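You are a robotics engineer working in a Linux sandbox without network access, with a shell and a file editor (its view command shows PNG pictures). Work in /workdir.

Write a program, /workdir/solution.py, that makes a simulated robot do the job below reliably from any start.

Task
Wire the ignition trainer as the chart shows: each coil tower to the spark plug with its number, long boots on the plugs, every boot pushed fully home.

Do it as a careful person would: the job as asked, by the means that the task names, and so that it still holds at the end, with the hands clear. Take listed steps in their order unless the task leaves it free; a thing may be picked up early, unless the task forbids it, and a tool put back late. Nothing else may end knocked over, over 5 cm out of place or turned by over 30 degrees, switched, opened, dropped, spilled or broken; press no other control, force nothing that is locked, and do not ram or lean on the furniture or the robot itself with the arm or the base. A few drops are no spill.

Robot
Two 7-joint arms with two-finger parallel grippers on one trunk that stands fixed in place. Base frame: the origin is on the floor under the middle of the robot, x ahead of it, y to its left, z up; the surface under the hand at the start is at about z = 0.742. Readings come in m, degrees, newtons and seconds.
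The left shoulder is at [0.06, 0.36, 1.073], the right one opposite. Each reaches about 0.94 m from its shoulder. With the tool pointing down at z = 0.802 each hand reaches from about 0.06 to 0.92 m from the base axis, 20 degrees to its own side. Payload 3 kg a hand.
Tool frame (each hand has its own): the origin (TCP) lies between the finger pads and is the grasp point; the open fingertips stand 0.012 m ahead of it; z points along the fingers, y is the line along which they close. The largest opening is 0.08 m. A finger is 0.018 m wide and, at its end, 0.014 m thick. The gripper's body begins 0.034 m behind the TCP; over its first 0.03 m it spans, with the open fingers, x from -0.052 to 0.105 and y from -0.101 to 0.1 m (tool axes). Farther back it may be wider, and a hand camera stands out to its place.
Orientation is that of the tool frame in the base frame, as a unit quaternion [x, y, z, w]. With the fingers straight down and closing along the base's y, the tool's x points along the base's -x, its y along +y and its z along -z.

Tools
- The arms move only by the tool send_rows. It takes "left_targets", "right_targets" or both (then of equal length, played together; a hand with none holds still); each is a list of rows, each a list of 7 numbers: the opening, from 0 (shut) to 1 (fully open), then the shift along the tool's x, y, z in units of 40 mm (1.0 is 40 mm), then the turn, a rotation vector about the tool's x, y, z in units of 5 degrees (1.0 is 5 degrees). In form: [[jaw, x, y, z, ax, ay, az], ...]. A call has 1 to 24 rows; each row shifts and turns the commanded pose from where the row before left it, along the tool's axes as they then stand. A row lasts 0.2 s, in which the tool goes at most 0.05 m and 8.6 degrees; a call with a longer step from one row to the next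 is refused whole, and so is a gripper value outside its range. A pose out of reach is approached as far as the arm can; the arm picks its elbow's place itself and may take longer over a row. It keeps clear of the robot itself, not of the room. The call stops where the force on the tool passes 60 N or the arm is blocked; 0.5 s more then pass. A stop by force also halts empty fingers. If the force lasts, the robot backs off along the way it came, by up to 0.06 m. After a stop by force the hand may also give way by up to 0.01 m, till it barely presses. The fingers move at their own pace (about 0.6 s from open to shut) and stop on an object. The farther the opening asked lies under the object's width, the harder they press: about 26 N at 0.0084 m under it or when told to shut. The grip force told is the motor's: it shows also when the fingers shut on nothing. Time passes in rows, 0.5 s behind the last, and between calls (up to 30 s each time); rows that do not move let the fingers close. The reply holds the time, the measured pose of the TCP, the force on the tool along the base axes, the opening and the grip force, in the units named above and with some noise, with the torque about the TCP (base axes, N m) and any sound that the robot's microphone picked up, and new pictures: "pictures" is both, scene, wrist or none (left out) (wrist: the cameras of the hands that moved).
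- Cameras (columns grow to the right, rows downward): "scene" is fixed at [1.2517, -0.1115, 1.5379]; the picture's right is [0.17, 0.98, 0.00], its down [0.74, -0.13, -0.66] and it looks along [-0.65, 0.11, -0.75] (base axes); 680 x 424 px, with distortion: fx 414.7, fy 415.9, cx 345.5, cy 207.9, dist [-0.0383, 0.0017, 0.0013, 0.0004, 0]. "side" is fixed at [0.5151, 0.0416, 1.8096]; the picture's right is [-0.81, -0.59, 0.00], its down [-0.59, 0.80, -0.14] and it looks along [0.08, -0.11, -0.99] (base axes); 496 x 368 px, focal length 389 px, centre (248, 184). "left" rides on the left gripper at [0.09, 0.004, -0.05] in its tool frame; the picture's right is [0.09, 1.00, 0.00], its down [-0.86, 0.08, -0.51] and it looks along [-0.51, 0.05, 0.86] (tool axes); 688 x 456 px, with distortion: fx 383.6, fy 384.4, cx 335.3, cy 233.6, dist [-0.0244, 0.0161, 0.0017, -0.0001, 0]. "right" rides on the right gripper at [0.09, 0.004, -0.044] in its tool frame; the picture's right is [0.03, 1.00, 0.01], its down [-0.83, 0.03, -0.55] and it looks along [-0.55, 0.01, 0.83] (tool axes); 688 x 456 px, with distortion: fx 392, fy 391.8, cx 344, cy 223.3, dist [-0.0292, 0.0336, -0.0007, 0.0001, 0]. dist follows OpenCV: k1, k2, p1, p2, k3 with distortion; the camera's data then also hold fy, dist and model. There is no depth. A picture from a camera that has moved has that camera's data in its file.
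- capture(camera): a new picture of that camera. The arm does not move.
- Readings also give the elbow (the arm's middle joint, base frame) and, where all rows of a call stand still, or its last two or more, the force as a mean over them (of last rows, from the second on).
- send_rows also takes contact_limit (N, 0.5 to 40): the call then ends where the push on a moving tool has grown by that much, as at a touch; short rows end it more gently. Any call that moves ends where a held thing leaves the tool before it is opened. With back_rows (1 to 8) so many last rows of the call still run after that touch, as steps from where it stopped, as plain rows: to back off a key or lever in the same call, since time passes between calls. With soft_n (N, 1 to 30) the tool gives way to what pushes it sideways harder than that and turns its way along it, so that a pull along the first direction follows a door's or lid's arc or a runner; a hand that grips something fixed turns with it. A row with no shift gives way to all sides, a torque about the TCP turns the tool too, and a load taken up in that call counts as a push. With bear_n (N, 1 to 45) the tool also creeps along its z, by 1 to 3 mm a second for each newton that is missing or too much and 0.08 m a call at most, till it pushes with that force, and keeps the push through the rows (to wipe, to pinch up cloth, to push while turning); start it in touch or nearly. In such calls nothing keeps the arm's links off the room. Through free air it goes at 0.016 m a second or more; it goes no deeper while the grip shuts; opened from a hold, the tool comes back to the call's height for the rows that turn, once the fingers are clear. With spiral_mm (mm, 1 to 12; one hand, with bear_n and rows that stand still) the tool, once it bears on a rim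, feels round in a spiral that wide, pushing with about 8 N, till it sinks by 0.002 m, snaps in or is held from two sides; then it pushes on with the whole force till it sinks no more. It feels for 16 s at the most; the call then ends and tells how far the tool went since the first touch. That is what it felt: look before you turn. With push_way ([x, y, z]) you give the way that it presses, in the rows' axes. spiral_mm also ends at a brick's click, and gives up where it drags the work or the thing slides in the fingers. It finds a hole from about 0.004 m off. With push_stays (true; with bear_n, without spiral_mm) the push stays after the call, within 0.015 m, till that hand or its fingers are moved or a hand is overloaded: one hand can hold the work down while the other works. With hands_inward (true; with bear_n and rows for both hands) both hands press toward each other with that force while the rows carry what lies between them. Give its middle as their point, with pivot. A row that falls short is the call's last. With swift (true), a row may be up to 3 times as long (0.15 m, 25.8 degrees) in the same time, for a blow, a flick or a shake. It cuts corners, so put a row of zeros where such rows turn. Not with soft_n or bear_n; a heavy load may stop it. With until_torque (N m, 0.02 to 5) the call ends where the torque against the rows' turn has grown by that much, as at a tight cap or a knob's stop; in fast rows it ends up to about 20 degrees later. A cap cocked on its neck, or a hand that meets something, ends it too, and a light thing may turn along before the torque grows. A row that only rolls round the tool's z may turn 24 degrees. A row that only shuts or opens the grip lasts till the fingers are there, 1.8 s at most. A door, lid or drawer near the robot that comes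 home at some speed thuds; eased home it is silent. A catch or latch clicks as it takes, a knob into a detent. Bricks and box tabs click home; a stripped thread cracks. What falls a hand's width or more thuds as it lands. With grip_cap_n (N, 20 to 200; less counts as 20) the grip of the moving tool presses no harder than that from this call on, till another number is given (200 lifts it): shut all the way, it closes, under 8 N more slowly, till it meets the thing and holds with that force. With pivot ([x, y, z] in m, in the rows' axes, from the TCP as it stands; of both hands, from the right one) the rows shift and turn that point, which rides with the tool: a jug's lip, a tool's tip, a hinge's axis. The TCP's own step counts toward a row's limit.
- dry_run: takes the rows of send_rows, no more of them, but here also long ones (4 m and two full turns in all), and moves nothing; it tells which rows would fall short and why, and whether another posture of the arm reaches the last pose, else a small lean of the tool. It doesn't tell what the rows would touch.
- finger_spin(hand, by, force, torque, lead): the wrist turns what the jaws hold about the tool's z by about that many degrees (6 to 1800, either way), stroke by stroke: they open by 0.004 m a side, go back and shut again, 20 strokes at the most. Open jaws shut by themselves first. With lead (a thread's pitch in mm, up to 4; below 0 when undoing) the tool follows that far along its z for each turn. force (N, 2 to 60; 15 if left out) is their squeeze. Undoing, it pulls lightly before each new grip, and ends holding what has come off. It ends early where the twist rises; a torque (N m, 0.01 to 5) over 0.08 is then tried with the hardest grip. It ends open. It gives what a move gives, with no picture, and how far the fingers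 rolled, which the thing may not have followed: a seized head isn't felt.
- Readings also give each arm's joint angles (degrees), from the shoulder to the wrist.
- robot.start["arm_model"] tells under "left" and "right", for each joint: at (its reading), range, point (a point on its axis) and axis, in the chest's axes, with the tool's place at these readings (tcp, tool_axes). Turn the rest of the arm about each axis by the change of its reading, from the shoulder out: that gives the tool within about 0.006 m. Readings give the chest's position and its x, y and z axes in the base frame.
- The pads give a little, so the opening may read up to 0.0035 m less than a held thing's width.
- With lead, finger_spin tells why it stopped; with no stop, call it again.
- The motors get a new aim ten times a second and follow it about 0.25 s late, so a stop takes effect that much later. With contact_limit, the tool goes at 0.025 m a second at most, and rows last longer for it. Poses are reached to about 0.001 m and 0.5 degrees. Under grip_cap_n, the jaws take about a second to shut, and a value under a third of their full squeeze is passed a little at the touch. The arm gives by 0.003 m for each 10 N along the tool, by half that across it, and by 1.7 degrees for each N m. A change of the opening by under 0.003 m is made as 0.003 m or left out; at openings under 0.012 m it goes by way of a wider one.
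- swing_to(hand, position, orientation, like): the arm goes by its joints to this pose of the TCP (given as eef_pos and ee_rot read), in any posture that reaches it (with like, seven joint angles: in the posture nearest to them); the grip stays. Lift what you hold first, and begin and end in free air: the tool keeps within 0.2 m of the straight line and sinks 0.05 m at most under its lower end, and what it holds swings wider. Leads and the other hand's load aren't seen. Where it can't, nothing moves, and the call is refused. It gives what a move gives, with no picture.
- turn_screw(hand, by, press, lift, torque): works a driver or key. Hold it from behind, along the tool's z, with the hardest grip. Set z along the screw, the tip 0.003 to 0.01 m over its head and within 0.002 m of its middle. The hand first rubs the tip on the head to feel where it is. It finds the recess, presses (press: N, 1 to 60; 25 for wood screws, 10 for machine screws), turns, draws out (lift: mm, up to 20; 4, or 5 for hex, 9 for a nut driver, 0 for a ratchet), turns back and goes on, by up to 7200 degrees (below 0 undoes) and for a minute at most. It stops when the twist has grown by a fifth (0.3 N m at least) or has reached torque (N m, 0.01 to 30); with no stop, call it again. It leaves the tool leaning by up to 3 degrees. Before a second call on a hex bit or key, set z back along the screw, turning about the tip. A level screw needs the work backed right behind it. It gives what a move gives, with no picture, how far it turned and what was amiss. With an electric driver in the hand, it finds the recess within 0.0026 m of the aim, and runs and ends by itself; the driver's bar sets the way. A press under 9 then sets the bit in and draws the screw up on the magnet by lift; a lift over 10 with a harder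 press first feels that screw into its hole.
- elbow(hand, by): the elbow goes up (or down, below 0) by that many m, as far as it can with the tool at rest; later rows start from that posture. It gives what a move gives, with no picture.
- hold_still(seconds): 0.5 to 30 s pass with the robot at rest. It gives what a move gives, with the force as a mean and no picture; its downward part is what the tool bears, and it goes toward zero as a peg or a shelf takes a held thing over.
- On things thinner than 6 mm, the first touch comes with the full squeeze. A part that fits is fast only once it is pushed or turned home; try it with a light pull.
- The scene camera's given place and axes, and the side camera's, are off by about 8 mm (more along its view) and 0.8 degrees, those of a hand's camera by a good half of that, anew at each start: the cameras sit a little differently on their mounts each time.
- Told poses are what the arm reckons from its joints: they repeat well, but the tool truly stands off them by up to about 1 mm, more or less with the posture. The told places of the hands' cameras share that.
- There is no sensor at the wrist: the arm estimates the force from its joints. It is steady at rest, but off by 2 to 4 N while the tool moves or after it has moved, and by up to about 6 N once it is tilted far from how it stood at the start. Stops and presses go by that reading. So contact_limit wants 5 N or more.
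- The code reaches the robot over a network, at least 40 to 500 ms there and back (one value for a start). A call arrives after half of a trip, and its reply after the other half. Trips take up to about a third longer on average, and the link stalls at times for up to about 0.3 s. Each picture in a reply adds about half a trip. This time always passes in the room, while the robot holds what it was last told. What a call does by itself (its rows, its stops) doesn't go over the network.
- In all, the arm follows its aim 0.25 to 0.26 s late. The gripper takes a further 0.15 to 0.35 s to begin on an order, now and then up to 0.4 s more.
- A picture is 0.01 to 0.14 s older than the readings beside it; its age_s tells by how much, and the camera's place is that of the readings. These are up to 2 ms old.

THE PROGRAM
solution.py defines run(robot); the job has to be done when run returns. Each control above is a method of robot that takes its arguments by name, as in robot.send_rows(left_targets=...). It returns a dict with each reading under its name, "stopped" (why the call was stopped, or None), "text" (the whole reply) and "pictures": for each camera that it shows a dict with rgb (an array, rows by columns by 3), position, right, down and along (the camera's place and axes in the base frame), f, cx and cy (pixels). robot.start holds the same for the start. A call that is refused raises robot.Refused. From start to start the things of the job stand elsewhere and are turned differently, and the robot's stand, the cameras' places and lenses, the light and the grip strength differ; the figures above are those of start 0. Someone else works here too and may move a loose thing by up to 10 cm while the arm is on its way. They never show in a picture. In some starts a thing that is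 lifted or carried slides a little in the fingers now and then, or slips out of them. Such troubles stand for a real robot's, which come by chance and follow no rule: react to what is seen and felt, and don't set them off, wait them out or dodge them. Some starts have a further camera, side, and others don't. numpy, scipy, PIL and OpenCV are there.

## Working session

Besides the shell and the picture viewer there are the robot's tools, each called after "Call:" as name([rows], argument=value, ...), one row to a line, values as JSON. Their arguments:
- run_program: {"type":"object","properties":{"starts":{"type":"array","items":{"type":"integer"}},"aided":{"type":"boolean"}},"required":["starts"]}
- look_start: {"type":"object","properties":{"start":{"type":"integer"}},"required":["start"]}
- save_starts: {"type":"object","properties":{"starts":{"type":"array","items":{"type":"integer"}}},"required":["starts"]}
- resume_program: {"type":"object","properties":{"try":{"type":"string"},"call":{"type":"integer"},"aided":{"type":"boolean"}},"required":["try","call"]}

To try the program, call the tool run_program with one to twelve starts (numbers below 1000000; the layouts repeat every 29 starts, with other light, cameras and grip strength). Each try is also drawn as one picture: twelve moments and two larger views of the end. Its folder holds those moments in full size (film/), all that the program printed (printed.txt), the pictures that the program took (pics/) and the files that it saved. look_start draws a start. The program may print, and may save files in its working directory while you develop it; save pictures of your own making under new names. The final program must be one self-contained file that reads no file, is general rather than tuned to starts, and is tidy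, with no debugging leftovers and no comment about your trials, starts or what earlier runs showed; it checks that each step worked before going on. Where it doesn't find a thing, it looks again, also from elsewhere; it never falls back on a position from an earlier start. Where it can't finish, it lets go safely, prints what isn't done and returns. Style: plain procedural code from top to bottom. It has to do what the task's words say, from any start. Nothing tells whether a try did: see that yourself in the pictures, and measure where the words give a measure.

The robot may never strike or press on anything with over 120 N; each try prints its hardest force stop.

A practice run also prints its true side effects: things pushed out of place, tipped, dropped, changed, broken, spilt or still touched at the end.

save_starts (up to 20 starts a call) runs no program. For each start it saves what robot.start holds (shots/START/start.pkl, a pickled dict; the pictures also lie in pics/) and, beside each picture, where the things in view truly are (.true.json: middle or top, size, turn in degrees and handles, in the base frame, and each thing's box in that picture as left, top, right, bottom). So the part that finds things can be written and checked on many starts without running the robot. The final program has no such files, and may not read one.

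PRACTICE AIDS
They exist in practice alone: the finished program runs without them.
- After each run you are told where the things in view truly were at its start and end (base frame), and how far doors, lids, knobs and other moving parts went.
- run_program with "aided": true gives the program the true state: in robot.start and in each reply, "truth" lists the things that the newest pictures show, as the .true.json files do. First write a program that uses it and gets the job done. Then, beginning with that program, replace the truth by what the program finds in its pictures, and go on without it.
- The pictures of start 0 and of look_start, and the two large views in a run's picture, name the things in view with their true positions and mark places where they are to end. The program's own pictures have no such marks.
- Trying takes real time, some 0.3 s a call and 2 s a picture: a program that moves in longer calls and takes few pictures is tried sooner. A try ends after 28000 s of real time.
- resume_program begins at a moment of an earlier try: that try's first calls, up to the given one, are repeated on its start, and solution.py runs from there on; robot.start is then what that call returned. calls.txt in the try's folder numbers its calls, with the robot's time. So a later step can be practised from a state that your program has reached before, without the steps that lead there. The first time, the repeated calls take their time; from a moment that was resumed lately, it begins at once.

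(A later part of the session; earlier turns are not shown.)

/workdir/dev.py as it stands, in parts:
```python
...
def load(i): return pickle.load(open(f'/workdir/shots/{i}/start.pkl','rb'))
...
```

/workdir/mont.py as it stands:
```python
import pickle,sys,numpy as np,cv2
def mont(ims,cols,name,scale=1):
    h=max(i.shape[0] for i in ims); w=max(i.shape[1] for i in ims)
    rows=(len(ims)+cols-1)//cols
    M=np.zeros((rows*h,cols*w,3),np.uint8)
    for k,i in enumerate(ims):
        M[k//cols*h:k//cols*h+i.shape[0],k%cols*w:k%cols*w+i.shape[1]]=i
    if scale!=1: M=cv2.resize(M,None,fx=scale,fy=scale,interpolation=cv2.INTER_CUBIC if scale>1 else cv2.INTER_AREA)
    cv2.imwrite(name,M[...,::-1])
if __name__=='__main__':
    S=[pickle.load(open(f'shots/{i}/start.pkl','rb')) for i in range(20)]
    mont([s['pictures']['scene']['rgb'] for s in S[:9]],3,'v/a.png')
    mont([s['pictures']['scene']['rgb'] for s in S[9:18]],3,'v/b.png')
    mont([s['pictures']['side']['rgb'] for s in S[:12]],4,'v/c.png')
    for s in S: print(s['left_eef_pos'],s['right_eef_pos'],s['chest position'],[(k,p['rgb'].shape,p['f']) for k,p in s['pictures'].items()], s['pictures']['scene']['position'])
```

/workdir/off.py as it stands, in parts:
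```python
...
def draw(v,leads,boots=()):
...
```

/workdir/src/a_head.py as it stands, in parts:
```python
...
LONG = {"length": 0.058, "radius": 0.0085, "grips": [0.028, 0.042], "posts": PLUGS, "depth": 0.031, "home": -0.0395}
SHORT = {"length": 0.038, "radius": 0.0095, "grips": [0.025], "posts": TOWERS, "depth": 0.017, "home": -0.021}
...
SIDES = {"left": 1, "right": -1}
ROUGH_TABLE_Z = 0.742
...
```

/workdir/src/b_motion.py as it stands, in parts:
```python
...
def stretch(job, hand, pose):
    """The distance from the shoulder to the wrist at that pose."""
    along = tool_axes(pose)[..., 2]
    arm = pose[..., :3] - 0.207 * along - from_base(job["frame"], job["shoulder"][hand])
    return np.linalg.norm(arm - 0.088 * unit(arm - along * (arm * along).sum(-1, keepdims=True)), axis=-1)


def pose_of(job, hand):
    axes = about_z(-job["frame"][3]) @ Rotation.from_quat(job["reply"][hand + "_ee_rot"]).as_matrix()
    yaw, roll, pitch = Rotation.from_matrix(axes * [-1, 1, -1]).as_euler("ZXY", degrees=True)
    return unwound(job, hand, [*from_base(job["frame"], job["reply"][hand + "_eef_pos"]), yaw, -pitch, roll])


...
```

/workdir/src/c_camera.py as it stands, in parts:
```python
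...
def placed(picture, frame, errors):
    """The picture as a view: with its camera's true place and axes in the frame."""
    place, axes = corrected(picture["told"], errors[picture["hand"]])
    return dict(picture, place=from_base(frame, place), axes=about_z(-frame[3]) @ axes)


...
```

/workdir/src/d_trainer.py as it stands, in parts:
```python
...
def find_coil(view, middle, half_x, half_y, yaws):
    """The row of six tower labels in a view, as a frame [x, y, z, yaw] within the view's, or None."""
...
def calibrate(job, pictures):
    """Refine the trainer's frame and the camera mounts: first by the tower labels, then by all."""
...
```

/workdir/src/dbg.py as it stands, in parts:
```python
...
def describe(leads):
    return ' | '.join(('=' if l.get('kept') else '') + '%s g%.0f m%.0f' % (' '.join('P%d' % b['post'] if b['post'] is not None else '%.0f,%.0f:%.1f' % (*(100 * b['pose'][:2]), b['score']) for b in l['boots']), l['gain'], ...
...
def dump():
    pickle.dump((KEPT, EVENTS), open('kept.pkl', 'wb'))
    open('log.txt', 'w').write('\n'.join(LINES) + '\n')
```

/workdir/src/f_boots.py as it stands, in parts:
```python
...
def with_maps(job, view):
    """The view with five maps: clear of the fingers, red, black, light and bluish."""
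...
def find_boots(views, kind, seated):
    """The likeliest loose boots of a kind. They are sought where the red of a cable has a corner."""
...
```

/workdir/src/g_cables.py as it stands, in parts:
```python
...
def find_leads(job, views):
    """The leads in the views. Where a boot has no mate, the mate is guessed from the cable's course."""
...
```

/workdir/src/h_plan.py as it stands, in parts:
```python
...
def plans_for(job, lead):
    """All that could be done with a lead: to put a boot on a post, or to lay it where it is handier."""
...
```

Call:
run_program(starts=[20,21,22,23,24,25,26,27,28,89,100,103])

```text
start 20: the program ran to its end; ended at 1303 s after 519 calls; force stops 0; side effects: none; picture: runs/034_start20/film.png
truly, at the start (base frame, m): ignition lead middle [0.444, 0.272, 0.75]; long boot middle [0.416, 0.152, 0.754], turned -134.0 degrees; short boot middle [0.463, 0.14, 0.755], turned 148.0 degrees; ignition lead middle [0.524, -0.201, 0.75]; long boot middle [0.442, -0.107, 0.754], turned -121.0 degrees; short boot middle [0.479, -0.075, 0.755], turned 176.0 degrees; ignition lead middle [0.437, -0.404, 0.75]; long boot middle [0.403, -0.284, 0.754], turned -147.0 degrees; short boot middle [0.451, -0.271, 0.755], turned 151.0 degrees; ignition lead middle [0.558, 0.302, 0.75]; long boot middle [0.542, 0.179, 0.754], turned -129.0 degrees; short boot middle [0.59, 0.172, 0.755], turned 153.0 degrees; ignition lead middle [0.587, -0.031, 0.75]; long boot middle [0.606, -0.153, 0.754], turned -127.0 degrees; short boot middle [0.652, -0.146, 0.755], turned 158.0 degrees; ignition lead middle [0.639, -0.343, 0.75]
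truly, at the end (base frame, m): ignition lead middle [0.601, 0.008, 0.798]; long boot middle [0.688, 0.158, 0.798], turned -72.0 degrees; short boot middle [0.69, -0.145, 0.798], turned 85.0 degrees; ignition lead middle [0.578, -0.176, 0.775]; long boot middle [0.678, -0.261, 0.798], turned 45.0 degrees; short boot middle [0.691, -0.101, 0.798], turned 91.0 degrees; ignition lead middle [0.596, -0.165, 0.793]; long boot middle [0.676, -0.32, 0.798], turned -84.0 degrees; short boot middle [0.692, -0.018, 0.797], turned 86.0 degrees; ignition lead middle [0.59, 0.122, 0.784]; long boot middle [0.69, 0.218, 0.798], turned 123.0 degrees; short boot middle [0.694, 0.021, 0.798], turned 87.0 degrees; ignition lead middle [0.583, 0.021, 0.774]; long boot middle [0.687, 0.098, 0.798], turned 101.0 degrees; short boot middle [0.692, -0.062, 0.798], turned 44.0 degrees; ignition lead middle [0.58, -0.282, 0.789]
All six leads are fitted.

start 21: the program ran to its end; ended at 1546 s after 582 calls; force stops 0; side effects: none; picture: runs/034_start21/film.png
truly, at the start (base frame, m): ignition lead middle [0.371, 0.246, 0.752]; long boot middle [0.313, 0.134, 0.756], turned -163.0 degrees; short boot middle [0.384, 0.109, 0.757], turned 147.0 degrees; ignition lead middle [0.522, -0.135, 0.752]; long boot middle [0.399, -0.135, 0.756], turned -61.0 degrees; short boot middle [0.397, -0.088, 0.757], turned -143.0 degrees; ignition lead middle [0.536, -0.405, 0.752]; long boot middle [0.439, -0.323, 0.756], turned -123.0 degrees; short boot middle [0.481, -0.283, 0.757], turned -171.0 degrees; ignition lead middle [0.519, 0.132, 0.752]; long boot middle [0.553, 0.013, 0.756], turned -103.0 degrees; short boot middle [0.6, 0.026, 0.757], turned 177.0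 degrees; ignition lead middle [0.508, 0.041, 0.752]; long boot middle [0.523, -0.069, 0.756], turned -18.0 degrees; short boot middle [0.57, -0.08, 0.757], turned 115.0 degrees; ignition lead middle [0.7, -0.448, 0.752]
truly, at the end (base frame, m): ignition lead middle [0.503, 0.031, 0.803]; long boot middle [0.554, 0.198, 0.8], turned -69.0 degrees; short boot middle [0.625, -0.097, 0.8], turned 101.0 degrees; ignition lead middle [0.523, -0.154, 0.777]; long boot middle [0.64, -0.212, 0.8], turned 11.0 degrees; short boot middle [0.616, -0.053, 0.8], turned 116.0 degrees; ignition lead middle [0.548, -0.253, 0.791]; long boot middle [0.665, -0.329, 0.8], turned -55.0 degrees; short boot middle [0.632, -0.135, 0.8], turned 138.0 degrees; ignition lead middle [0.479, 0.041, 0.787]; long boot middle [0.565, 0.139, 0.8], turned 120.0 degrees; short boot middle [0.608, -0.016, 0.8], turned 72.0 degrees; ignition lead middle [0.453, 0.147, 0.783]; long boot middle [0.542, 0.257, 0.799], turned 102.0 degrees; short boot middle [0.59, 0.065, 0.799], turned 97.0 degrees; ignition lead middle [0.539, -0.138, 0.794]
All six leads are fitted.

start 22: the program ran to its end; ended at 1504 s after 524 calls; force stops 0; side effects: none; picture: runs/034_start22/film.png
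truly, at the start (base frame, m): ignition lead middle [0.522, 0.295, 0.745]; long boot middle [0.482, 0.181, 0.749], turned -157.0 degrees; short boot middle [0.505, 0.164, 0.75], turned 126.0 degrees; ignition lead middle [0.426, -0.112, 0.745]; long boot middle [0.408, 0.011, 0.749], turned -155.0 degrees; short boot middle [0.457, 0.018, 0.75], turned 144.0 degrees; ignition lead middle [0.398, -0.401, 0.745]; long boot middle [0.366, -0.281, 0.749], turned -148.0 degrees; short boot middle [0.414, -0.268, 0.75], turned 150.0 degrees; ignition lead middle [0.653, 0.334, 0.745]; long boot middle [0.569, 0.237, 0.749], turned -105.0 degrees; short boot middle [0.668, 0.19, 0.75], turned 165.0 degrees; ignition lead middle [0.565, 0.119, 0.745]; long boot middle [0.493, 0.012, 0.749], turned -5.0 degrees; short boot middle [0.541, 0.0, 0.75], turned 89.0 degrees; ignition lead middle [0.55, -0.343, 0.745]
truly, at the end (base frame, m): ignition lead middle [0.594, 0.166, 0.784]; long boot middle [0.711, 0.243, 0.792], turned 122.0 degrees; short boot middle [0.679, 0.048, 0.792], turned 79.0 degrees; ignition lead middle [0.529, -0.125, 0.77]; long boot middle [0.613, -0.226, 0.792], turned -70.0 degrees; short boot middle [0.654, -0.071, 0.792], turned 78.0 degrees; ignition lead middle [0.549, -0.117, 0.787]; long boot middle [0.601, -0.284, 0.792], turned -103.0 degrees; short boot middle [0.671, 0.011, 0.792], turned 72.0 degrees; ignition lead middle [0.583, 0.052, 0.785]; long boot middle [0.698, 0.184, 0.792], turned 139.0 degrees; short boot middle [0.645, -0.114, 0.793], turned 77.0 degrees; ignition lead middle [0.569, 0.06, 0.776]; long boot middle [0.686, 0.125, 0.792], turned -116.0 degrees; short boot middle [0.662, -0.033, 0.793], turned 52.0 degrees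; ignition lead middle [0.515, -0.226, 0.77]
All six leads are fitted.

start 23: the program ran to its end; ended at 1279 s after 491 calls; force stops 0; side effects: none; picture: runs/034_start23/film.png
truly, at the start (base frame, m): ignition lead middle [0.37, 0.203, 0.749]; long boot middle [0.365, 0.079, 0.754], turned -163.0 degrees; short boot middle [0.431, 0.081, 0.755], turned -172.0 degrees; ignition lead middle [0.458, -0.207, 0.75]; long boot middle [0.366, -0.12, 0.754], turned -125.0 degrees; short boot middle [0.4, -0.089, 0.755], turned -163.0 degrees; ignition lead middle [0.36, -0.545, 0.75]; long boot middle [0.348, -0.421, 0.754], turned -157.0 degrees; short boot middle [0.397, -0.416, 0.755], turned 141.0 degrees; ignition lead middle [0.583, 0.074, 0.75]; long boot middle [0.58, -0.052, 0.754], turned -116.0 degrees; short boot middle [0.648, -0.046, 0.755], turned 171.0 degrees; ignition lead middle [0.578, -0.22, 0.75]; long boot middle [0.575, -0.344, 0.754], turned -122.0 degrees; short boot middle [0.624, -0.345, 0.755], turned 159.0 degrees; ignition lead middle [0.513, -0.554, 0.75]
truly, at the end (base frame, m): ignition lead middle [0.551, -0.101, 0.791]; long boot middle [0.646, 0.046, 0.797], turned 114.0 degrees; short boot middle [0.64, -0.257, 0.797], turned -93.0 degrees; ignition lead middle [0.527, -0.287, 0.777]; long boot middle [0.626, -0.373, 0.797], turned -77.0 degrees; short boot middle [0.642, -0.213, 0.797], turned -82.0 degrees; ignition lead middle [0.545, -0.275, 0.797]; long boot middle [0.623, -0.432, 0.797], turned -95.0 degrees; short boot middle [0.647, -0.13, 0.797], turned 88.0 degrees; ignition lead middle [0.549, 0.012, 0.775]; long boot middle [0.649, 0.105, 0.797], turned -154.0 degrees; short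 boot middle [0.648, -0.092, 0.797], turned 88.0 degrees; ignition lead middle [0.537, -0.089, 0.775]; long boot middle [0.644, -0.014, 0.797], turned -140.0 degrees; short boot middle [0.644, -0.175, 0.797], turned 87.0 degrees; ignition lead middle [0.529, -0.388, 0.776]
All six leads are fitted.

start 24: the program ran to its end; ended at 1355 s after 536 calls; force stops 0; side effects: none; picture: runs/034_start24/film.png
truly, at the start (base frame, m): ignition lead middle [0.428, 0.368, 0.747]; long boot middle [0.42, 0.244, 0.751], turned -125.0 degrees; short boot middle [0.469, 0.241, 0.752], turned 157.0 degrees; ignition lead middle [0.375, -0.112, 0.747]; long boot middle [0.362, 0.016, 0.751], turned -40.0 degrees; short boot middle [0.44, 0.008, 0.752], turned 79.0 degrees; ignition lead middle [0.433, -0.404, 0.747]; long boot middle [0.393, -0.286, 0.751], turned -144.0 degrees; short boot middle [0.439, -0.27, 0.752], turned 154.0 degrees; ignition lead middle [0.58, 0.209, 0.747]; long boot middle [0.578, 0.085, 0.751], turned -122.0 degrees; short boot middle [0.627, 0.084, 0.752], turned 160.0 degrees; ignition lead middle [0.497, 0.024, 0.747]; long boot middle [0.523, -0.102, 0.751], turned 37.0 degrees; short boot middle [0.566, -0.078, 0.752], turned 179.0 degrees; ignition lead middle [0.572, -0.287, 0.747]
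truly, at the end (base frame, m): ignition lead middle [0.545, 0.148, 0.789]; long boot middle [0.638, 0.252, 0.795], turned -72.0 degrees; short boot middle [0.657, 0.055, 0.795], turned 89.0 degrees; ignition lead middle [0.574, -0.138, 0.792]; long boot middle [0.667, -0.286, 0.795], turned -100.0 degrees; short boot middle [0.659, 0.017, 0.795], turned 121.0 degrees; ignition lead middle [0.567, -0.251, 0.787]; long boot middle [0.67, -0.346, 0.794], turned 91.0 degrees; short boot middle [0.669, -0.148, 0.795], turned 97.0 degrees; ignition lead middle [0.556, 0.033, 0.784]; long boot middle [0.642, 0.192, 0.794], turned -25.0 degrees; short boot middle [0.666, -0.11, 0.795], turned 94.0 degrees; ignition lead middle [0.547, 0.043, 0.771]; long boot middle [0.644, 0.132, 0.794], turned -102.0 degrees; short boot middle [0.661, -0.027, 0.794], turned 112.0 degrees; ignition lead middle [0.557, -0.15, 0.772]
All six leads are fitted.

start 25: the program ran to its end; ended at 1696 s after 729 calls; force stops 0; side effects: none; picture: runs/034_start25/film.png
truly, at the start (base frame, m): ignition lead middle [0.389, 0.203, 0.749]; long boot middle [0.324, 0.097, 0.753], turned -159.0 degrees; short boot middle [0.366, 0.071, 0.754], turned 130.0 degrees; ignition lead middle [0.365, -0.175, 0.749]; long boot middle [0.34, -0.064, 0.753], turned -27.0 degrees; short boot middle [0.381, -0.042, 0.754], turned 115.0 degrees; ignition lead middle [0.297, -0.415, 0.749]; long boot middle [0.274, -0.292, 0.753], turned -148.0 degrees; short boot middle [0.319, -0.285, 0.754], turned 167.0 degrees; ignition lead middle [0.467, 0.069, 0.749]; long boot middle [0.501, -0.051, 0.753], turned -136.0 degrees; short boot middle [0.548, -0.038, 0.754], turned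 -154.0 degrees; ignition lead middle [0.505, -0.026, 0.758]; long boot middle [0.482, -0.155, 0.755], turned 90.0 degrees; short boot middle [0.56, -0.144, 0.754], turned 1.0 degrees; ignition lead middle [0.487, -0.356, 0.749]
truly, at the end (base frame, m): ignition lead middle [0.463, -0.015, 0.776]; long boot middle [0.573, 0.054, 0.796], turned 127.0 degrees; short boot middle [0.567, -0.106, 0.797], turned 81.0 degrees; ignition lead middle [0.446, -0.22, 0.775]; long boot middle [0.541, -0.304, 0.796], turned -66.0 degrees; short boot middle [0.564, -0.144, 0.796], turned 69.0 degrees; ignition lead middle [0.462, -0.204, 0.798]; long boot middle [0.535, -0.363, 0.797], turned -100.0 degrees; short boot middle [0.571, -0.062, 0.797], turned 143.0 degrees; ignition lead middle [0.462, 0.085, 0.786]; long boot middle [0.584, 0.173, 0.797], turned -149.0 degrees; short boot middle [0.574, -0.023, 0.797], turned 84.0 degrees; ignition lead middle [0.48, -0.03, 0.791]; long boot middle [0.578, 0.114, 0.796], turned 94.0 degrees; short boot middle [0.56, -0.188, 0.796], turned 85.0 degrees; ignition lead middle [0.444, -0.317, 0.774]
All six leads are fitted.

start 26: the program ran to its end; ended at 1726 s after 608 calls; force stops 0; side effects: none; picture: runs/034_start26/film.png
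truly, at the start (base frame, m): ignition lead middle [0.321, 0.184, 0.738]; long boot middle [0.283, 0.054, 0.742], turned -112.0 degrees; short boot middle [0.407, 0.071, 0.743], turned -177.0 degrees; ignition lead middle [0.31, -0.274, 0.738]; long boot middle [0.346, -0.155, 0.742], turned -86.0 degrees; short boot middle [0.393, -0.169, 0.743], turned 4.0 degrees; ignition lead middle [0.37, -0.498, 0.74]; long boot middle [0.394, -0.384, 0.742], turned -5.0 degrees; short boot middle [0.38, -0.367, 0.749], turned -118.0 degrees; ignition lead middle [0.428, 0.221, 0.738]; long boot middle [0.436, 0.097, 0.742], turned -117.0 degrees; short boot middle [0.485, 0.1, 0.743], turned 164.0 degrees; ignition lead middle [0.448, -0.121, 0.738]; long boot middle [0.475, -0.244, 0.742], turned -114.0 degrees; short boot middle [0.546, -0.216, 0.743], turned -159.0 degrees; ignition lead middle [0.574, -0.424, 0.738]
truly, at the end (base frame, m): ignition lead middle [0.461, 0.067, 0.782]; long boot middle [0.549, 0.175, 0.785], turned 113.0 degrees; short boot middle [0.577, -0.02, 0.786], turned 92.0 degrees; ignition lead middle [0.501, -0.216, 0.783]; long boot middle [0.602, -0.36, 0.785], turned -72.0 degrees; short boot middle [0.581, -0.058, 0.786], turned -143.0 degrees; ignition lead middle [0.501, -0.332, 0.779]; long boot middle [0.608, -0.421, 0.785], turned -53.0 degrees; short boot middle [0.597, -0.223, 0.786], turned 117.0 degrees; ignition lead middle [0.454, -0.036, 0.763]; long boot middle [0.561, 0.056, 0.785], turned -51.0 degrees; short boot middle [0.585, -0.103, 0.785], turned 91.0 degrees; ignition lead middle [0.488, -0.044, 0.786]; long boot middle [0.555, 0.116, 0.785], turned -75.0 degrees; short boot middle [0.593, -0.185, 0.786], turned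 83.0 degrees; ignition lead middle [0.486, -0.231, 0.763]
All six leads are fitted.

start 27: the program ran to its end; ended at 1364 s after 489 calls; force stops 0; side effects: none; picture: runs/034_start27/film.png
truly, at the start (base frame, m): ignition lead middle [0.427, 0.382, 0.74]; long boot middle [0.343, 0.291, 0.744], turned -164.0 degrees; short boot middle [0.379, 0.258, 0.745], turned 118.0 degrees; ignition lead middle [0.313, -0.168, 0.74]; long boot middle [0.309, -0.044, 0.744], turned -162.0 degrees; short boot middle [0.358, -0.042, 0.745], turned 138.0 degrees; ignition lead middle [0.466, -0.366, 0.743]; long boot middle [0.331, -0.355, 0.744], turned 72.0 degrees; short boot middle [0.376, -0.263, 0.747], turned 19.0 degrees; ignition lead middle [0.576, 0.174, 0.796]; long boot middle [0.476, 0.116, 0.745], turned -20.0 degrees; short boot middle [0.561, 0.068, 0.746], turned 83.0 degrees; ignition lead middle [0.544, 0.039, 0.74]; long boot middle [0.477, -0.065, 0.744], turned -153.0 degrees; short boot middle [0.518, -0.093, 0.745], turned 110.0 degrees; ignition lead middle [0.488, -0.298, 0.74]
truly, at the end (base frame, m): ignition lead middle [0.459, 0.168, 0.782]; long boot middle [0.552, 0.272, 0.788], turned -146.0 degrees; short boot middle [0.572, 0.076, 0.788], turned 90.0 degrees; ignition lead middle [0.488, -0.117, 0.789]; long boot middle [0.581, -0.265, 0.788], turned -103.0 degrees; short boot middle [0.574, 0.038, 0.788], turned 97.0 degrees; ignition lead middle [0.483, -0.231, 0.774]; long boot middle [0.586, -0.325, 0.788], turned -58.0 degrees; short boot middle [0.583, -0.128, 0.788], turned 93.0 degrees; ignition lead middle [0.475, 0.058, 0.782]; long boot middle [0.559, 0.153, 0.787], turned 96.0 degrees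; short boot middle [0.576, -0.007, 0.788], turned 93.0 degrees; ignition lead middle [0.474, 0.055, 0.783]; long boot middle [0.554, 0.212, 0.788], turned 99.0 degrees; short boot middle [0.581, -0.089, 0.788], turned 88.0 degrees; ignition lead middle [0.472, -0.132, 0.764]
All six leads are fitted.

start 28: the program ran to its end; ended at 1256 s after 469 calls; force stops 0; side effects: none; picture: runs/034_start28/film.png
truly, at the start (base frame, m): ignition lead middle [0.42, 0.309, 0.747]; long boot middle [0.532, 0.247, 0.754], turned -97.0 degrees; short boot middle [0.55, 0.295, 0.755], turned -107.0 degrees; ignition lead middle [0.563, -0.056, 0.75]; long boot middle [0.496, 0.048, 0.754], turned -130.0 degrees; short boot middle [0.537, 0.075, 0.755], turned 169.0 degrees; ignition lead middle [0.421, -0.302, 0.75]; long boot middle [0.442, -0.177, 0.754], turned -170.0 degrees; short boot middle [0.503, -0.196, 0.755], turned 112.0 degrees; ignition lead middle [0.683, 0.286, 0.75]; long boot middle [0.58, 0.211, 0.754], turned -172.0 degrees; short boot middle [0.631, 0.163, 0.755], turned 134.0 degrees; ignition lead middle [0.632, 0.101, 0.75]; long boot middle [0.662, 0.003, 0.754], turned 21.0 degrees; short boot middle [0.71, 0.009, 0.755], turned -165.0 degrees; ignition lead middle [0.564, -0.344, 0.75]
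truly, at the end (base frame, m): ignition lead middle [0.639, 0.203, 0.784]; long boot middle [0.744, 0.292, 0.797], turned -97.0 degrees; short boot middle [0.737, 0.095, 0.798], turned 85.0 degrees; ignition lead middle [0.61, -0.097, 0.777]; long boot middle [0.707, -0.185, 0.798], turned -85.0 degrees; short boot middle [0.728, -0.026, 0.798], turned 66.0 degrees; ignition lead middle [0.628, -0.086, 0.796]; long boot middle [0.702, -0.245, 0.798], turned -96.0 degrees; short boot middle [0.734, 0.056, 0.798], turned 93.0 degrees; ignition lead middle [0.626, 0.103, 0.774]; long boot middle [0.735, 0.172, 0.797], turned -142.0 degrees; short boot middle [0.731, 0.013, 0.797], turned 93.0 degrees; ignition lead middle [0.64, 0.081, 0.791]; long boot middle [0.74, 0.232, 0.798], turned -91.0 degrees; short boot middle [0.724, -0.07, 0.798], turned 82.0 degrees; ignition lead middle [0.609, -0.199, 0.775]
All six leads are fitted.

start 89: the program ran to its end; ended at 1818 s after 614 calls; force stops 0; side effects: none; picture: runs/034_start89/film.png
truly, at the start (base frame, m): ignition lead middle [0.635, 0.351, 0.744]; long boot middle [0.552, 0.253, 0.745], turned 152.0 degrees; short boot middle [0.613, 0.219, 0.748], turned -176.0 degrees; ignition lead middle [0.445, 0.014, 0.739]; long boot middle [0.523, 0.125, 0.745], turned -51.0 degrees; short boot middle [0.585, 0.022, 0.747], turned -73.0 degrees; ignition lead middle [0.474, -0.366, 0.741]; long boot middle [0.442, -0.246, 0.745], turned -148.0 degrees; short boot middle [0.489, -0.233, 0.746], turned 150.0 degrees; ignition lead middle [0.681, 0.308, 0.741]; long boot middle [0.698, 0.185, 0.745], turned -126.0 degrees; short boot middle [0.747, 0.192, 0.746], turned 164.0 degrees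; ignition lead middle [0.734, -0.121, 0.741]; long boot middle [0.677, -0.23, 0.745], turned 121.0 degrees; short boot middle [0.72, -0.254, 0.746], turned 84.0 degrees; ignition lead middle [0.667, -0.227, 0.747]
truly, at the end (base frame, m): ignition lead middle [0.677, 0.173, 0.781]; long boot middle [0.809, 0.247, 0.788], turned -66.0 degrees; short boot middle [0.776, 0.051, 0.789], turned -107.0 degrees; ignition lead middle [0.643, -0.113, 0.787]; long boot middle [0.695, -0.28, 0.789], turned -106.0 degrees; short boot middle [0.768, 0.014, 0.789], turned 95.0 degrees; ignition lead middle [0.607, -0.22, 0.785]; long boot middle [0.682, -0.339, 0.789], turned -103.0 degrees; short boot middle [0.733, -0.148, 0.789], turned 78.0 degrees; ignition lead middle [0.668, 0.074, 0.767]; long boot middle [0.785, 0.129, 0.788], turned 89.0 degrees; short boot middle [0.758, -0.029, 0.789], turned 54.0 degrees; ignition lead middle [0.684, 0.055, 0.788]; long boot middle [0.798, 0.187, 0.789], turned 80.0 degrees; short boot middle [0.741, -0.111, 0.789], turned 67.0 degrees; ignition lead middle [0.613, -0.119, 0.767]
All six leads are fitted.

start 100: the program ran to its end; ended at 4812 s after 1688 calls; force stops 3, the hardest at 102 N; side effects: none; picture: runs/034_start100/film.png
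truly, at the start (base frame, m): ignition lead middle [0.541, 0.362, 0.737]; long boot middle [0.472, 0.246, 0.741], turned -103.0 degrees; short boot middle [0.582, 0.229, 0.742], turned 156.0 degrees; ignition lead middle [0.602, -0.122, 0.737]; long boot middle [0.544, -0.012, 0.741], turned -135.0 degrees; short boot middle [0.587, 0.011, 0.742], turned 163.0 degrees; ignition lead middle [0.589, -0.393, 0.737]; long boot middle [0.543, -0.277, 0.741], turned -142.0 degrees; short boot middle [0.589, -0.259, 0.742], turned 157.0 degrees; ignition lead middle [0.663, 0.344, 0.737]; long boot middle [0.647, 0.224, 0.741], turned -151.0 degrees; short boot middle [0.7, 0.212, 0.742], turned 133.0 degrees; ignition lead middle [0.671, 0.119, 0.737]; long boot middle [0.643, 0.006, 0.741], turned -42.0 degrees; short boot middle [0.736, 0.006, 0.742], turned 112.0 degrees; ignition lead middle [0.802, -0.204, 0.737]
truly, at the end (base frame, m): ignition lead middle [0.679, 0.075, 0.778]; long boot middle [0.747, 0.233, 0.785], turned -74.0 degrees; short boot middle [0.785, -0.066, 0.784], turned 99.0 degrees; ignition lead middle [0.677, -0.114, 0.763]; long boot middle [0.788, -0.183, 0.784], turned 11.0 degrees; short boot middle [0.781, -0.023, 0.784], turned -80.0 degrees; ignition lead middle [0.699, -0.101, 0.782]; long boot middle [0.795, -0.242, 0.785], turned -89.0 degrees; short boot middle [0.773, 0.06, 0.785], turned 104.0 degrees; ignition lead middle [0.659, 0.086, 0.76]; long boot middle [0.753, 0.174, 0.784], turned 120.0 degrees; short boot middle [0.777, 0.016, 0.784], turned 94.0 degrees; ignition lead middle [0.668, 0.207, 0.77]; long boot middle [0.741, 0.294, 0.784], turned -156.0 degrees; short boot middle [0.769, 0.099, 0.785], turned 84.0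 degrees; ignition lead middle [0.802, -0.204, 0.737]
Not done: no boot has snapped home on plug 6, tower 6

start 103: the program ran to its end; ended at 1437 s after 570 calls; force stops 0; side effects: none; picture: runs/034_start103/film.png
truly, at the start (base frame, m): ignition lead middle [0.509, 0.123, 0.744]; long boot middle [0.4, 0.194, 0.748], turned -133.0 degrees; short boot middle [0.385, 0.062, 0.75], turned -32.0 degrees; ignition lead middle [0.502, -0.098, 0.744]; long boot middle [0.425, 0.003, 0.748], turned -134.0 degrees; short boot middle [0.457, 0.006, 0.75], turned -93.0 degrees; ignition lead middle [0.471, -0.38, 0.744]; long boot middle [0.416, -0.262, 0.748], turned -139.0 degrees; short boot middle [0.515, -0.246, 0.75], turned 127.0 degrees; ignition lead middle [0.683, 0.351, 0.744]; long boot middle [0.605, 0.254, 0.748], turned -160.0 degrees; short boot middle [0.644, 0.224, 0.75], turned 122.0 degrees; ignition lead middle [0.635, 0.061, 0.744]; long boot middle [0.553, -0.029, 0.748], turned 180.0 degrees; short boot middle [0.577, -0.058, 0.75], turned 113.0 degrees; ignition lead middle [0.605, -0.314, 0.744]
truly, at the end (base frame, m): ignition lead middle [0.577, 0.041, 0.768]; long boot middle [0.673, 0.118, 0.792], turned -154.0 degrees; short boot middle [0.687, -0.042, 0.792], turned 94.0 degrees; ignition lead middle [0.59, -0.146, 0.785]; long boot middle [0.681, -0.3, 0.792], turned -92.0 degrees; short boot middle [0.685, 0.003, 0.793], turned 137.0 degrees; ignition lead middle [0.579, -0.157, 0.773]; long boot middle [0.683, -0.24, 0.792], turned -71.0 degrees; short boot middle [0.687, -0.08, 0.792], turned 112.0 degrees; ignition lead middle [0.583, 0.023, 0.778]; long boot middle [0.674, 0.178, 0.792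], turned 92.0 degrees; short boot middle [0.688, -0.124, 0.792], turned 85.0 degrees; ignition lead middle [0.562, 0.138, 0.775]; long boot middle [0.672, 0.238, 0.792], turned -60.0 degrees; short boot middle [0.685, 0.042, 0.792], turned -89.0 degrees; ignition lead middle [0.586, -0.264, 0.771]
All six leads are fitted.
```

View /workdir/runs/034_start100/film.png

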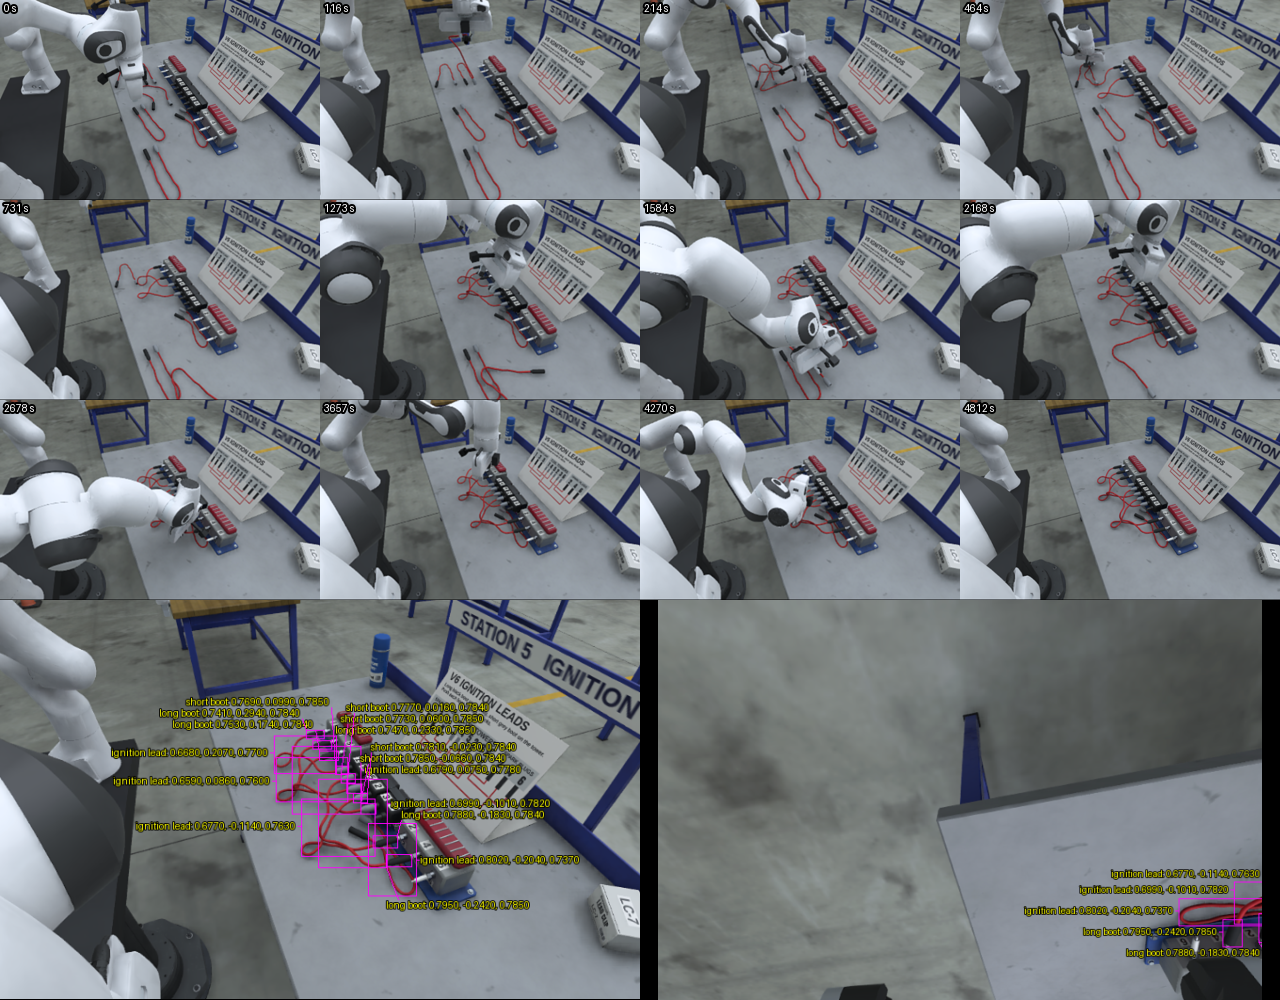

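```bash
cd /workdir; ls runs/034_start100; ls runs/034_start100/pics | wc -l; ls runs/034_start100/pics | head -30 | tr '\n' ' '; head -5 runs/034_start100/calls.txt | cut -c1-300; grep -n -i 'stop\|limit at' runs/034_start100/calls.txt | cut -c1-220 | head -40
```

```text
calls.txt
film
film.png
pics
printed.txt
solution.py
1326
000_left.json 000_left.png 000_right.json 000_right.png 000_scene.json 000_scene.png 000_side.json 000_side.png 002_left.json 002_left.png 003_right.json 003_right.png 009_left.json 009_left.png 011_left.json 011_left.png 014_left.json 014_left.png 016_left.json 016_left.png 020_right.json 020_right.png 023_right.json 023_right.png 025_right.json 025_right.png 028_right.json 028_right.png 032_left.json 032_left.png 1 1.5 s send_rows
2 1.9 s capture
3 2.4 s capture
4 12.7 s send_rows
5 14.9 s swing_to
```

```bash
cd /workdir && cat runs/034_start100/pics/032_left.json; echo; cat runs/034_start100/pics/000_left.json; echo; cat off.py; ls shots | tr '\n' ' '; ls runs/034_start100/pics/*.png | sed 's/.*\///; s/.png//; s/_left/L/; s/_right/R/' | sort -n | head -120 | tr '\n' ' '
```

```text
{"position": [0.5216, 0.4906, 1.1466], "right": [0.0045, 0.9992, -0.039], "down": [0.9788, 0.0035, 0.205], "along": [0.205, -0.039, -0.978], "f": 369.2, "cx": 354.7, "cy": 224.6, "fy": 369.1, "dist": [0.0082, -0.0072, 0.0002, 0.0029, 0], "model": "radial", "age_s": 0.041}
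{"position": [0.4374, 0.2703, 1.1685], "right": [0.1141, 0.9935, -0.0015], "down": [0.8663, -0.0987, 0.4898], "along": [0.4864, -0.0573, -0.8718], "f": 369.2, "cx": 354.7, "cy": 224.6, "fy": 369.1, "dist": [0.0082, -0.0072, 0.0002, 0.0029, 0], "model": "radial", "age_s": 0.031}
"""offline helpers"""
import pickle,glob,os,sys,time
import numpy as np
from mont import mont
def build(*names):
    g={}
    for n in names:
        exec(compile(open(f'/workdir/src/{n}.py').read(),f'/workdir/src/{n}.py','exec'),g)
    return g
ALL=['a_head','dbg']+sorted(os.path.basename(f)[:-3] for f in glob.glob('/workdir/src/[b-s]_*.py'))
G=build(*ALL)
globals().update({k:v for k,v in G.items() if not k.startswith('__')})
def load_run(d):
    K,E=pickle.load(open(f'/workdir/runs/{d}/kept.pkl','rb'))
    for k in K:
        if k['rgb'].ndim<3: k['rgb']=cv2.imdecode(k['rgb'],1)
    def fix(b): b['kind']=LONG if b['kind']['length']>.05 else SHORT
    for e in E:
        for l in e.get('leads',[]):
            for b in l['boots']: fix(b)
    return K,E
def views_of(K,e,ids=None):
    j=e['job']
    return [placed(dict(K[i],rgb=K[i]['rgb'].astype(np.float32)),j['frame'],j['errors']) for i in (ids if ids is not None else e['ids'])]
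RUNS=['007_start17','007_start0']+[f'008_start{i}' for i in (1,2,4,5,6,7,8,19)]
import cv2
COL=[(255,255,0),(0,255,0),(0,255,255),(255,0,255),(60,60,255),(255,255,255),(255,128,0),(0,0,0)]
def draw(v,leads,boots=()):
    im=np.clip(v['rgb']*150/np.median(v['rgb']),0,255).astype(np.uint8).copy()
    for l,c in zip(leads,COL):
        cv2.polylines(im,[(project(v,l['cable'])*8).astype(np.int32)],False,c,1,cv2.LINE_AA,3)
        for b in l['boots']:
            cv2.polylines(im,[(project(v,boot_point(b,np.array([0,b['kind']['length']])))*8).astype(np.int32)],False,c,2,cv2.LINE_AA,3)
    for b in boots:
        cv2.polylines(im,[(project(v,boot_point(b,np.array([0,b['kind']['length']])))*8).astype(np.int32)],False,(0,0,0),1,cv2.LINE_AA,3)
    return im
def desc(leads):
    return ' '.join('%.0f/%.0f/%.0f/z%.0f'%(l['gain'],l['margin'],1000*np.linalg.norm(np.diff(l['cable'],axis=0),axis=1).sum(),1000*l['cable'][:,2].max()) for l in leads)
0 1 10 11 12 13 14 15 16 17 18 19 2 29 3 30 31 32 33 34 35 36 37 38 39 4 40 41 42 43 44 45 46 47 48 5 6 7 8 9 000L 000R 000_scene 000_side 002L 003R 009L 011L 014L 016L 020R 023R 025R 028R 032L 033R 036L 037R 039L 040R 045L 062L 065L 067R 069L 070R 072L 073R 078L 097L 101L 102R 104L 105R 107L 108R 114L 135L 140L 141R 143L 144R 146L 147R 152L 171L 174L 175R 177L 178R 181L 182R 186L 203L 206L 207R 210L 211R 213L 214R 218R 231R 234L 235R 237L 238R 240L 241R 246R 257R 261L 262R 264L 265R 267L 268R 277L 282L 283R 285L 286R 288L 289R 293L 310L 313L 314R 316L 317R 319L 320R 324L 335L 338L 339R 341L 342R 344L 345R 351L 361L 366L 367R 369L 370R 372L 373R 377L 392L 396L 399L 400R 402L 403R 405L 406R 409L 410R 412L 413R 
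```

Call:
save_starts(starts=[100])

```text
shots/100: start.pkl, pics/000_scene.true.json, pics/000_right.true.json, pics/000_left.true.json, pics/000_side.true.json
```

```bash
cd /workdir && cat > fromfinal.py <<'P'
"""python fromfinal.py RUN START: rebuild job + pictures of a run of the final build -> runs/RUN/off.pkl"""
from off import *
import json,re
def pictures_of(d,start):
    s=pickle.load(open(f'shots/{start}/start.pkl','rb')); mount={}
    for h in SIDES:
        sh=s['pictures'][h]; tool=Rotation.from_quat(s[h+'_ee_rot']).as_matrix()
        mount[h]=((np.array(sh['position'])-s[h+'_eef_pos'])@tool,tool.T@np.array([sh['right'],sh['down'],sh['along']]).T)
    P={}
    for f in glob.glob(f'runs/{d}/pics/*.png'):
        n,h=re.match(r'(\d+)_(\w+)',os.path.basename(f)).groups()
        if int(n)==0: continue
        sh=json.load(open(f[:-3]+'json'))
        P[int(n)]=dict(hand=h,file=f,id=int(n),told=(np.array(sh['position']),np.array([sh['right'],sh['down'],sh['along']]).T),mount=mount[h],focal=np.array([sh['f'],sh['fy']]),centre=np.array([sh['cx'],sh['cy']]),dist=np.array(sh['dist']),gap=0.08)
    return s,dict(sorted(P.items()))
def loaded(p): return dict(p,rgb=cv2.imread(p['file'])[...,::-1].astype(np.float32))
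if __name__=='__main__':
    d=sys.argv[1]; s,P=pictures_of(d,sys.argv[2]); pics=[loaded(p) for p in list(P.values())[:10]]
    job={"reply":{'time':0},"shoulder":{h:np.add(s["chest position"],s["arm_model"][h]["point"][0]) for h in SIDES},"seated":{},"leads":[],"lay before":[],"tried":[],"laid":[]}
    job['frame']=np.array([0,0,ROUGH_TABLE_Z,0]); job['errors']={h:np.zeros(6) for h in SIDES}; job['mount']={p['hand']:p['mount'] for p in pics}; job['focal']={p['hand']:p['focal'][0] for p in pics}
    job['frame']=job['frame']+find_coil(placed(pics[0],job['frame'],job['errors']),[0.7,0,0],.35,.45,range(-45,46,3))
    print(calibrate(job,pics),job['frame'])
    pickle.dump((job,P),open(f'runs/{d}/off.pkl','wb'))
P
python fromfinal.py 034_start100 100
cat > z7.py <<'P'
from fromfinal import *
job,P=pickle.load(open('runs/034_start100/off.pkl','rb'))
ids=list(map(int,sys.argv[1].split(',')))
V=[with_maps(job,placed(loaded(P[i]),job['frame'],job['errors'])) for i in ids]
job['views']=V
for k in (LONG,SHORT): print([(mm(b['pose']),round(float(b['score']),2)) for b in find_boots(V,k,[])])
L=find_leads(job,V); print(describe(L)); print(*LINES,sep='\n')
pickle.dump(L,open('v/L.pkl','wb'))
mont([draw(v,L) for v in V if v['hand']=='right'][:3],3,'v/a.png')
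P
python z7.py 32,33,36,37,39,40
```

```text
True [ 0.7817 -0.0034  0.7329  5.7942]
[('(-262.7 -277.1 8.3 94 1)', 0.98), ('(-271.2 306.1 8.7 248 1)', 0.94), ('(-231.7 -12.9 8.3 101 1)', 0.92), ('(-126.8 50.5 8.7 249 1)', 0.89), ('(-111.2 268.5 8.6 270 0)', 0.88), ('(-19.5 -124.7 8.4 125 0)', 0.86), ('(-112.5 207.7 5.3 91 13)', 0.59), ('(15.7 -84.2 9.6 76 -0)', 0.4)]
[('(-215.8 -254.3 9.9 92 2)', 0.86), ('(-187.7 15.0 10.0 100 3)', 0.82), ('(-173.8 270.3 9.7 270 0)', 0.81), ('(-59.6 241.4 10.0 277 -0)', 0.76), ('(-43.9 33.6 10.0 275 1)', 0.75), ('(8.5 -81.6 10.0 120 1)', 0.62), ('(-246.4 -444.1 9.0 24 2)', 0.53), ('(-272.0 312.7 11.8 168 2)', 0.5)]Traceback (most recent call last):
  File "/workdir/z7.py", line 7, in <module>
    L=find_leads(job,V); print(describe(L)); print(*LINES,sep='\n')
  File "/workdir/src/g_cables.py", line 148, in find_leads
    ends = [seated.get(plug), seated.get(job["partner"][plug])]
                                         ~~~^^^^^^^^^^^
KeyError: 'partner'
```

View /workdir/v/a.png

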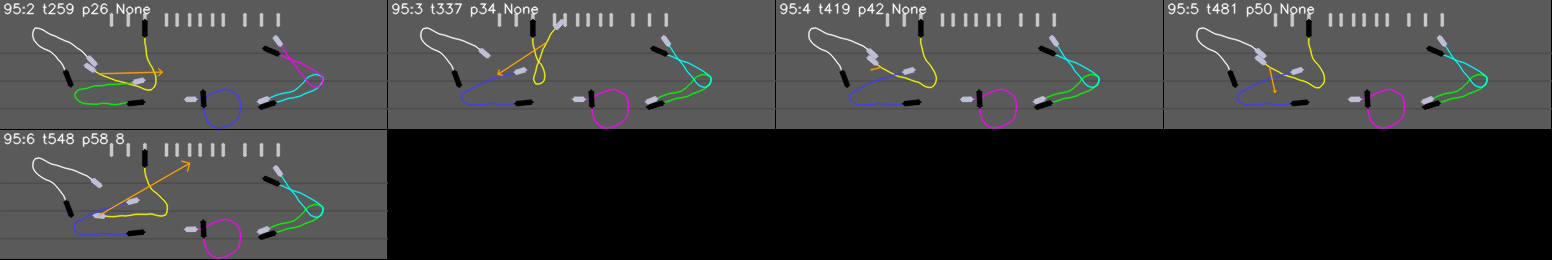

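```bash
cd /workdir && sed -i "s/^job\['views'\]=V/job['views']=V; job['partner']=[6,10,8,9,7,11,0,4,2,3,1,5]/" z7.py && python z7.py 32,33,36,37,39,40 | tail -n +3
```

```text
-27,31:0.9 -17,27:0.8 g28 m28 | -23,-1:0.9 -19,1:0.8 g27 m27 | -11,27:0.9 -6,24:0.8 g26 m26 | -26,-28:1.0 -22,-25:0.9 g25 m25 | -13,5:0.9 -4,3:0.7 g24 m24 | -2,-12:0.9 1,-8:0.6 g19 m19
```

View /workdir/v/a.png

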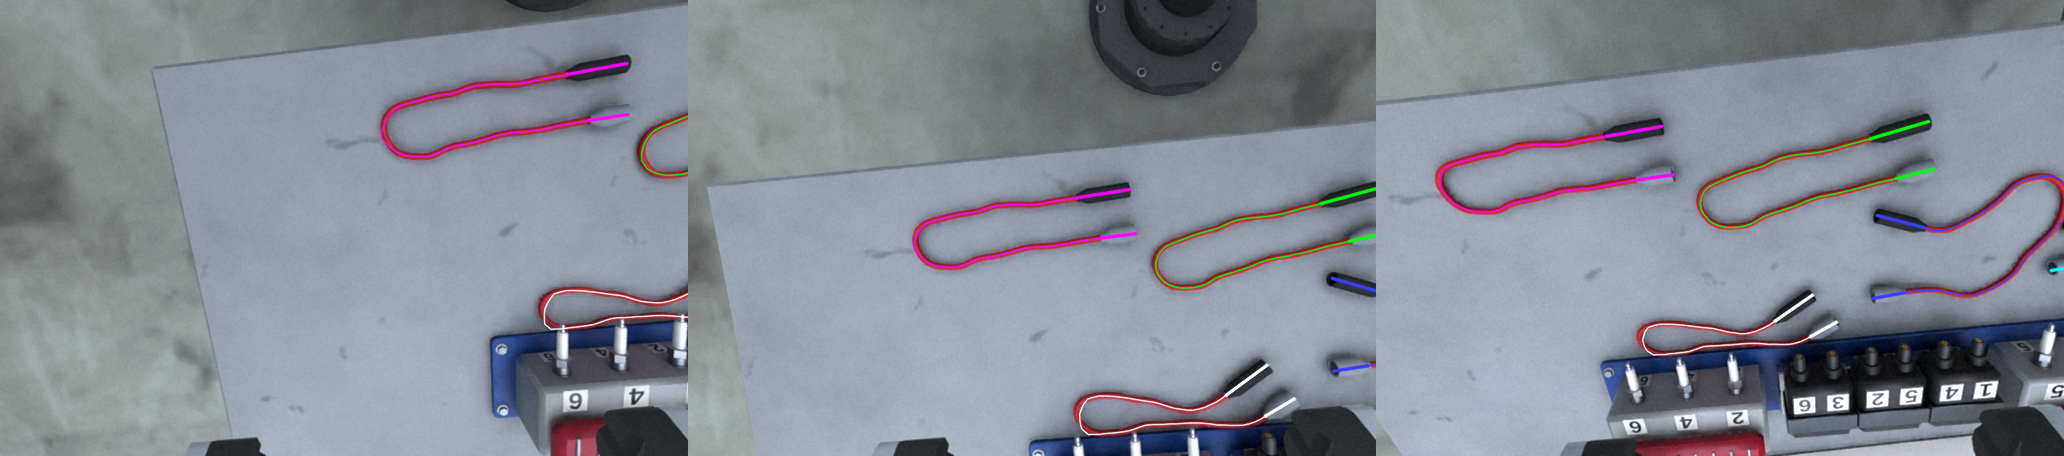

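```bash
cd /workdir && cat > z8.py <<'P'
from fromfinal import *
job,P=pickle.load(open('runs/034_start100/off.pkl','rb'))
job['partner']=[6,10,8,9,7,11,0,4,2,3,1,5]
job['views']=[with_maps(job,placed(loaded(P[i]),job['frame'],job['errors'])) for i in (32,33,36,37,39,40)]
L=pickle.load(open('v/L.pkl','rb'))
for l in L:
    for b in l['boots']: b['kind']=LONG if b['kind']['length']>.05 else SHORT
job['leads']=L
print((L[5]['cable'][::4,:2]*1000).round().astype(int).tolist())
for l in L:
    pl=sorted(plans_for(job,l),key=lambda p:p['cost']); seen=set()
    for p in pl:
        k=(p['hand'],p['ball'],p['post'],'raking' in p,round(p['pose'][4]/7))
        if k in seen: continue
        seen.add(k); print(p['hand'],'rake' if 'raking' in p else 'cable' if 'piece' in p else 'boot',p['ball'],p['post'],'%.1f'%p['cost'],mm(p['pose']),np.round(p['parts'],1),'reach %.3f'%stretch(job,p['hand'],p['pose']))
        if len(seen)>=(10 if l is L[5] else 1): break
P
python z8.py
cat > z9.py <<'P'
from fromfinal import *
job,P=pickle.load(open(f'runs/{sys.argv[1]}/off.pkl','rb'))
T={int(l.split()[0]):float(l.split()[1]) for l in open(f'runs/{sys.argv[1]}/calls.txt')}
out=[]
for n,p in P.items():
    if n<30 or n-1 in P or n+1 in P: 
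        if out and out[-1]!='\n': out.append('\n')
        continue
    tool=p['told'][1]@p['mount'][1].T; pos=p['told'][0]-tool@p['mount'][0]
    j=dict(job,reply={p['hand']+'_ee_rot':Rotation.from_matrix(tool).as_quat(),p['hand']+'_eef_pos':pos}); q=pose_of(j,p['hand'])
    out.append('%d t%.0f %s %.0f,%.0f,%.0f/%.0f,%.0f;'%(n,T[n],p['hand'][0].upper(),*(100*q[:3]),*q[3:5]))
for l in ' '.join(out).split('\n'): print(l[:110], '+%d'%l.count(';'))
P
python z9.py 034_start100
```

```text
[[-19, -125], [-7, -149], [-4, -177], [-13, -203], [-20, -230], [-26, -257], [-24, -285], [0, -296], [22, -280], [19, -253], [14, -225], [12, -198], [13, -170], [17, -142], [18, -115], [12, -88]]
left boot 72 None 24.3 (-173.6 245.3 14.0 270 0 0) [-0.1 -2.2  2.3] reach 0.469
right boot 72 None 19.0 (-191.8 39.5 14.4 100 3 0) [-0.2 -4.2  4.1] reach 0.569
left cable 22 None -9.7 (-113.3 379.7 13.0 279 0 0) [  1.6 -19.8   3.5] reach 0.497
right boot 72 None 27.4 (-216.9 -229.4 14.3 92 2 0) [-0.2 -0.9  1.5] reach 0.467
left boot 3 None -10.0 (-137.0 24.5 14.1 249 1 0) [  0.3 -20.2   5.7] reach 0.604
left rake 3 None 20.8 (-20.5 -104.6 17.0 180 -33 0) [52.2] reach 0.711
left rake 0 None 23.8 (-27.0 -81.9 17.0 180 -33 0) [55.2] reach 0.691
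left rake 2 None 24.8 (-20.5 -97.1 17.0 180 -33 0) [56.2] reach 0.706
left rake 4 None 26.2 (-20.5 -112.2 17.0 180 -33 0) [57.6] reach 0.716
left rake 1 None 26.2 (-21.8 -89.5 17.0 180 -33 0) [57.7] reach 0.700
left rake 5 None 32.1 (-20.5 -119.8 17.0 180 -33 0) [63.6] reach 0.721
right rake 0 None 109.8 (-27.0 -81.9 17.0 180 -33 0) [141.2] reach 0.603
right rake 28 None 1419.4 (-20.5 -271.1 17.0 180 -33 0) [1450.8] reach 0.581
right rake 23 None 1454.8 (-20.5 -236.5 17.0 180 -33 0) [1486.3] reach 0.583
right rake 1 None 1476.7 (-21.8 -89.5 17.0 180 -33 0) [1508.2] reach 0.605Traceback (most recent call last):
  File "/workdir/z9.py", line 11, in <module>
    out.append('%d t%.0f %s %.0f,%.0f,%.0f/%.0f,%.0f;'%(n,T[n],p['hand'][0].upper(),*(100*q[:3]),*q[3:5]))
                                                          ~^^^
KeyError: 1702
```

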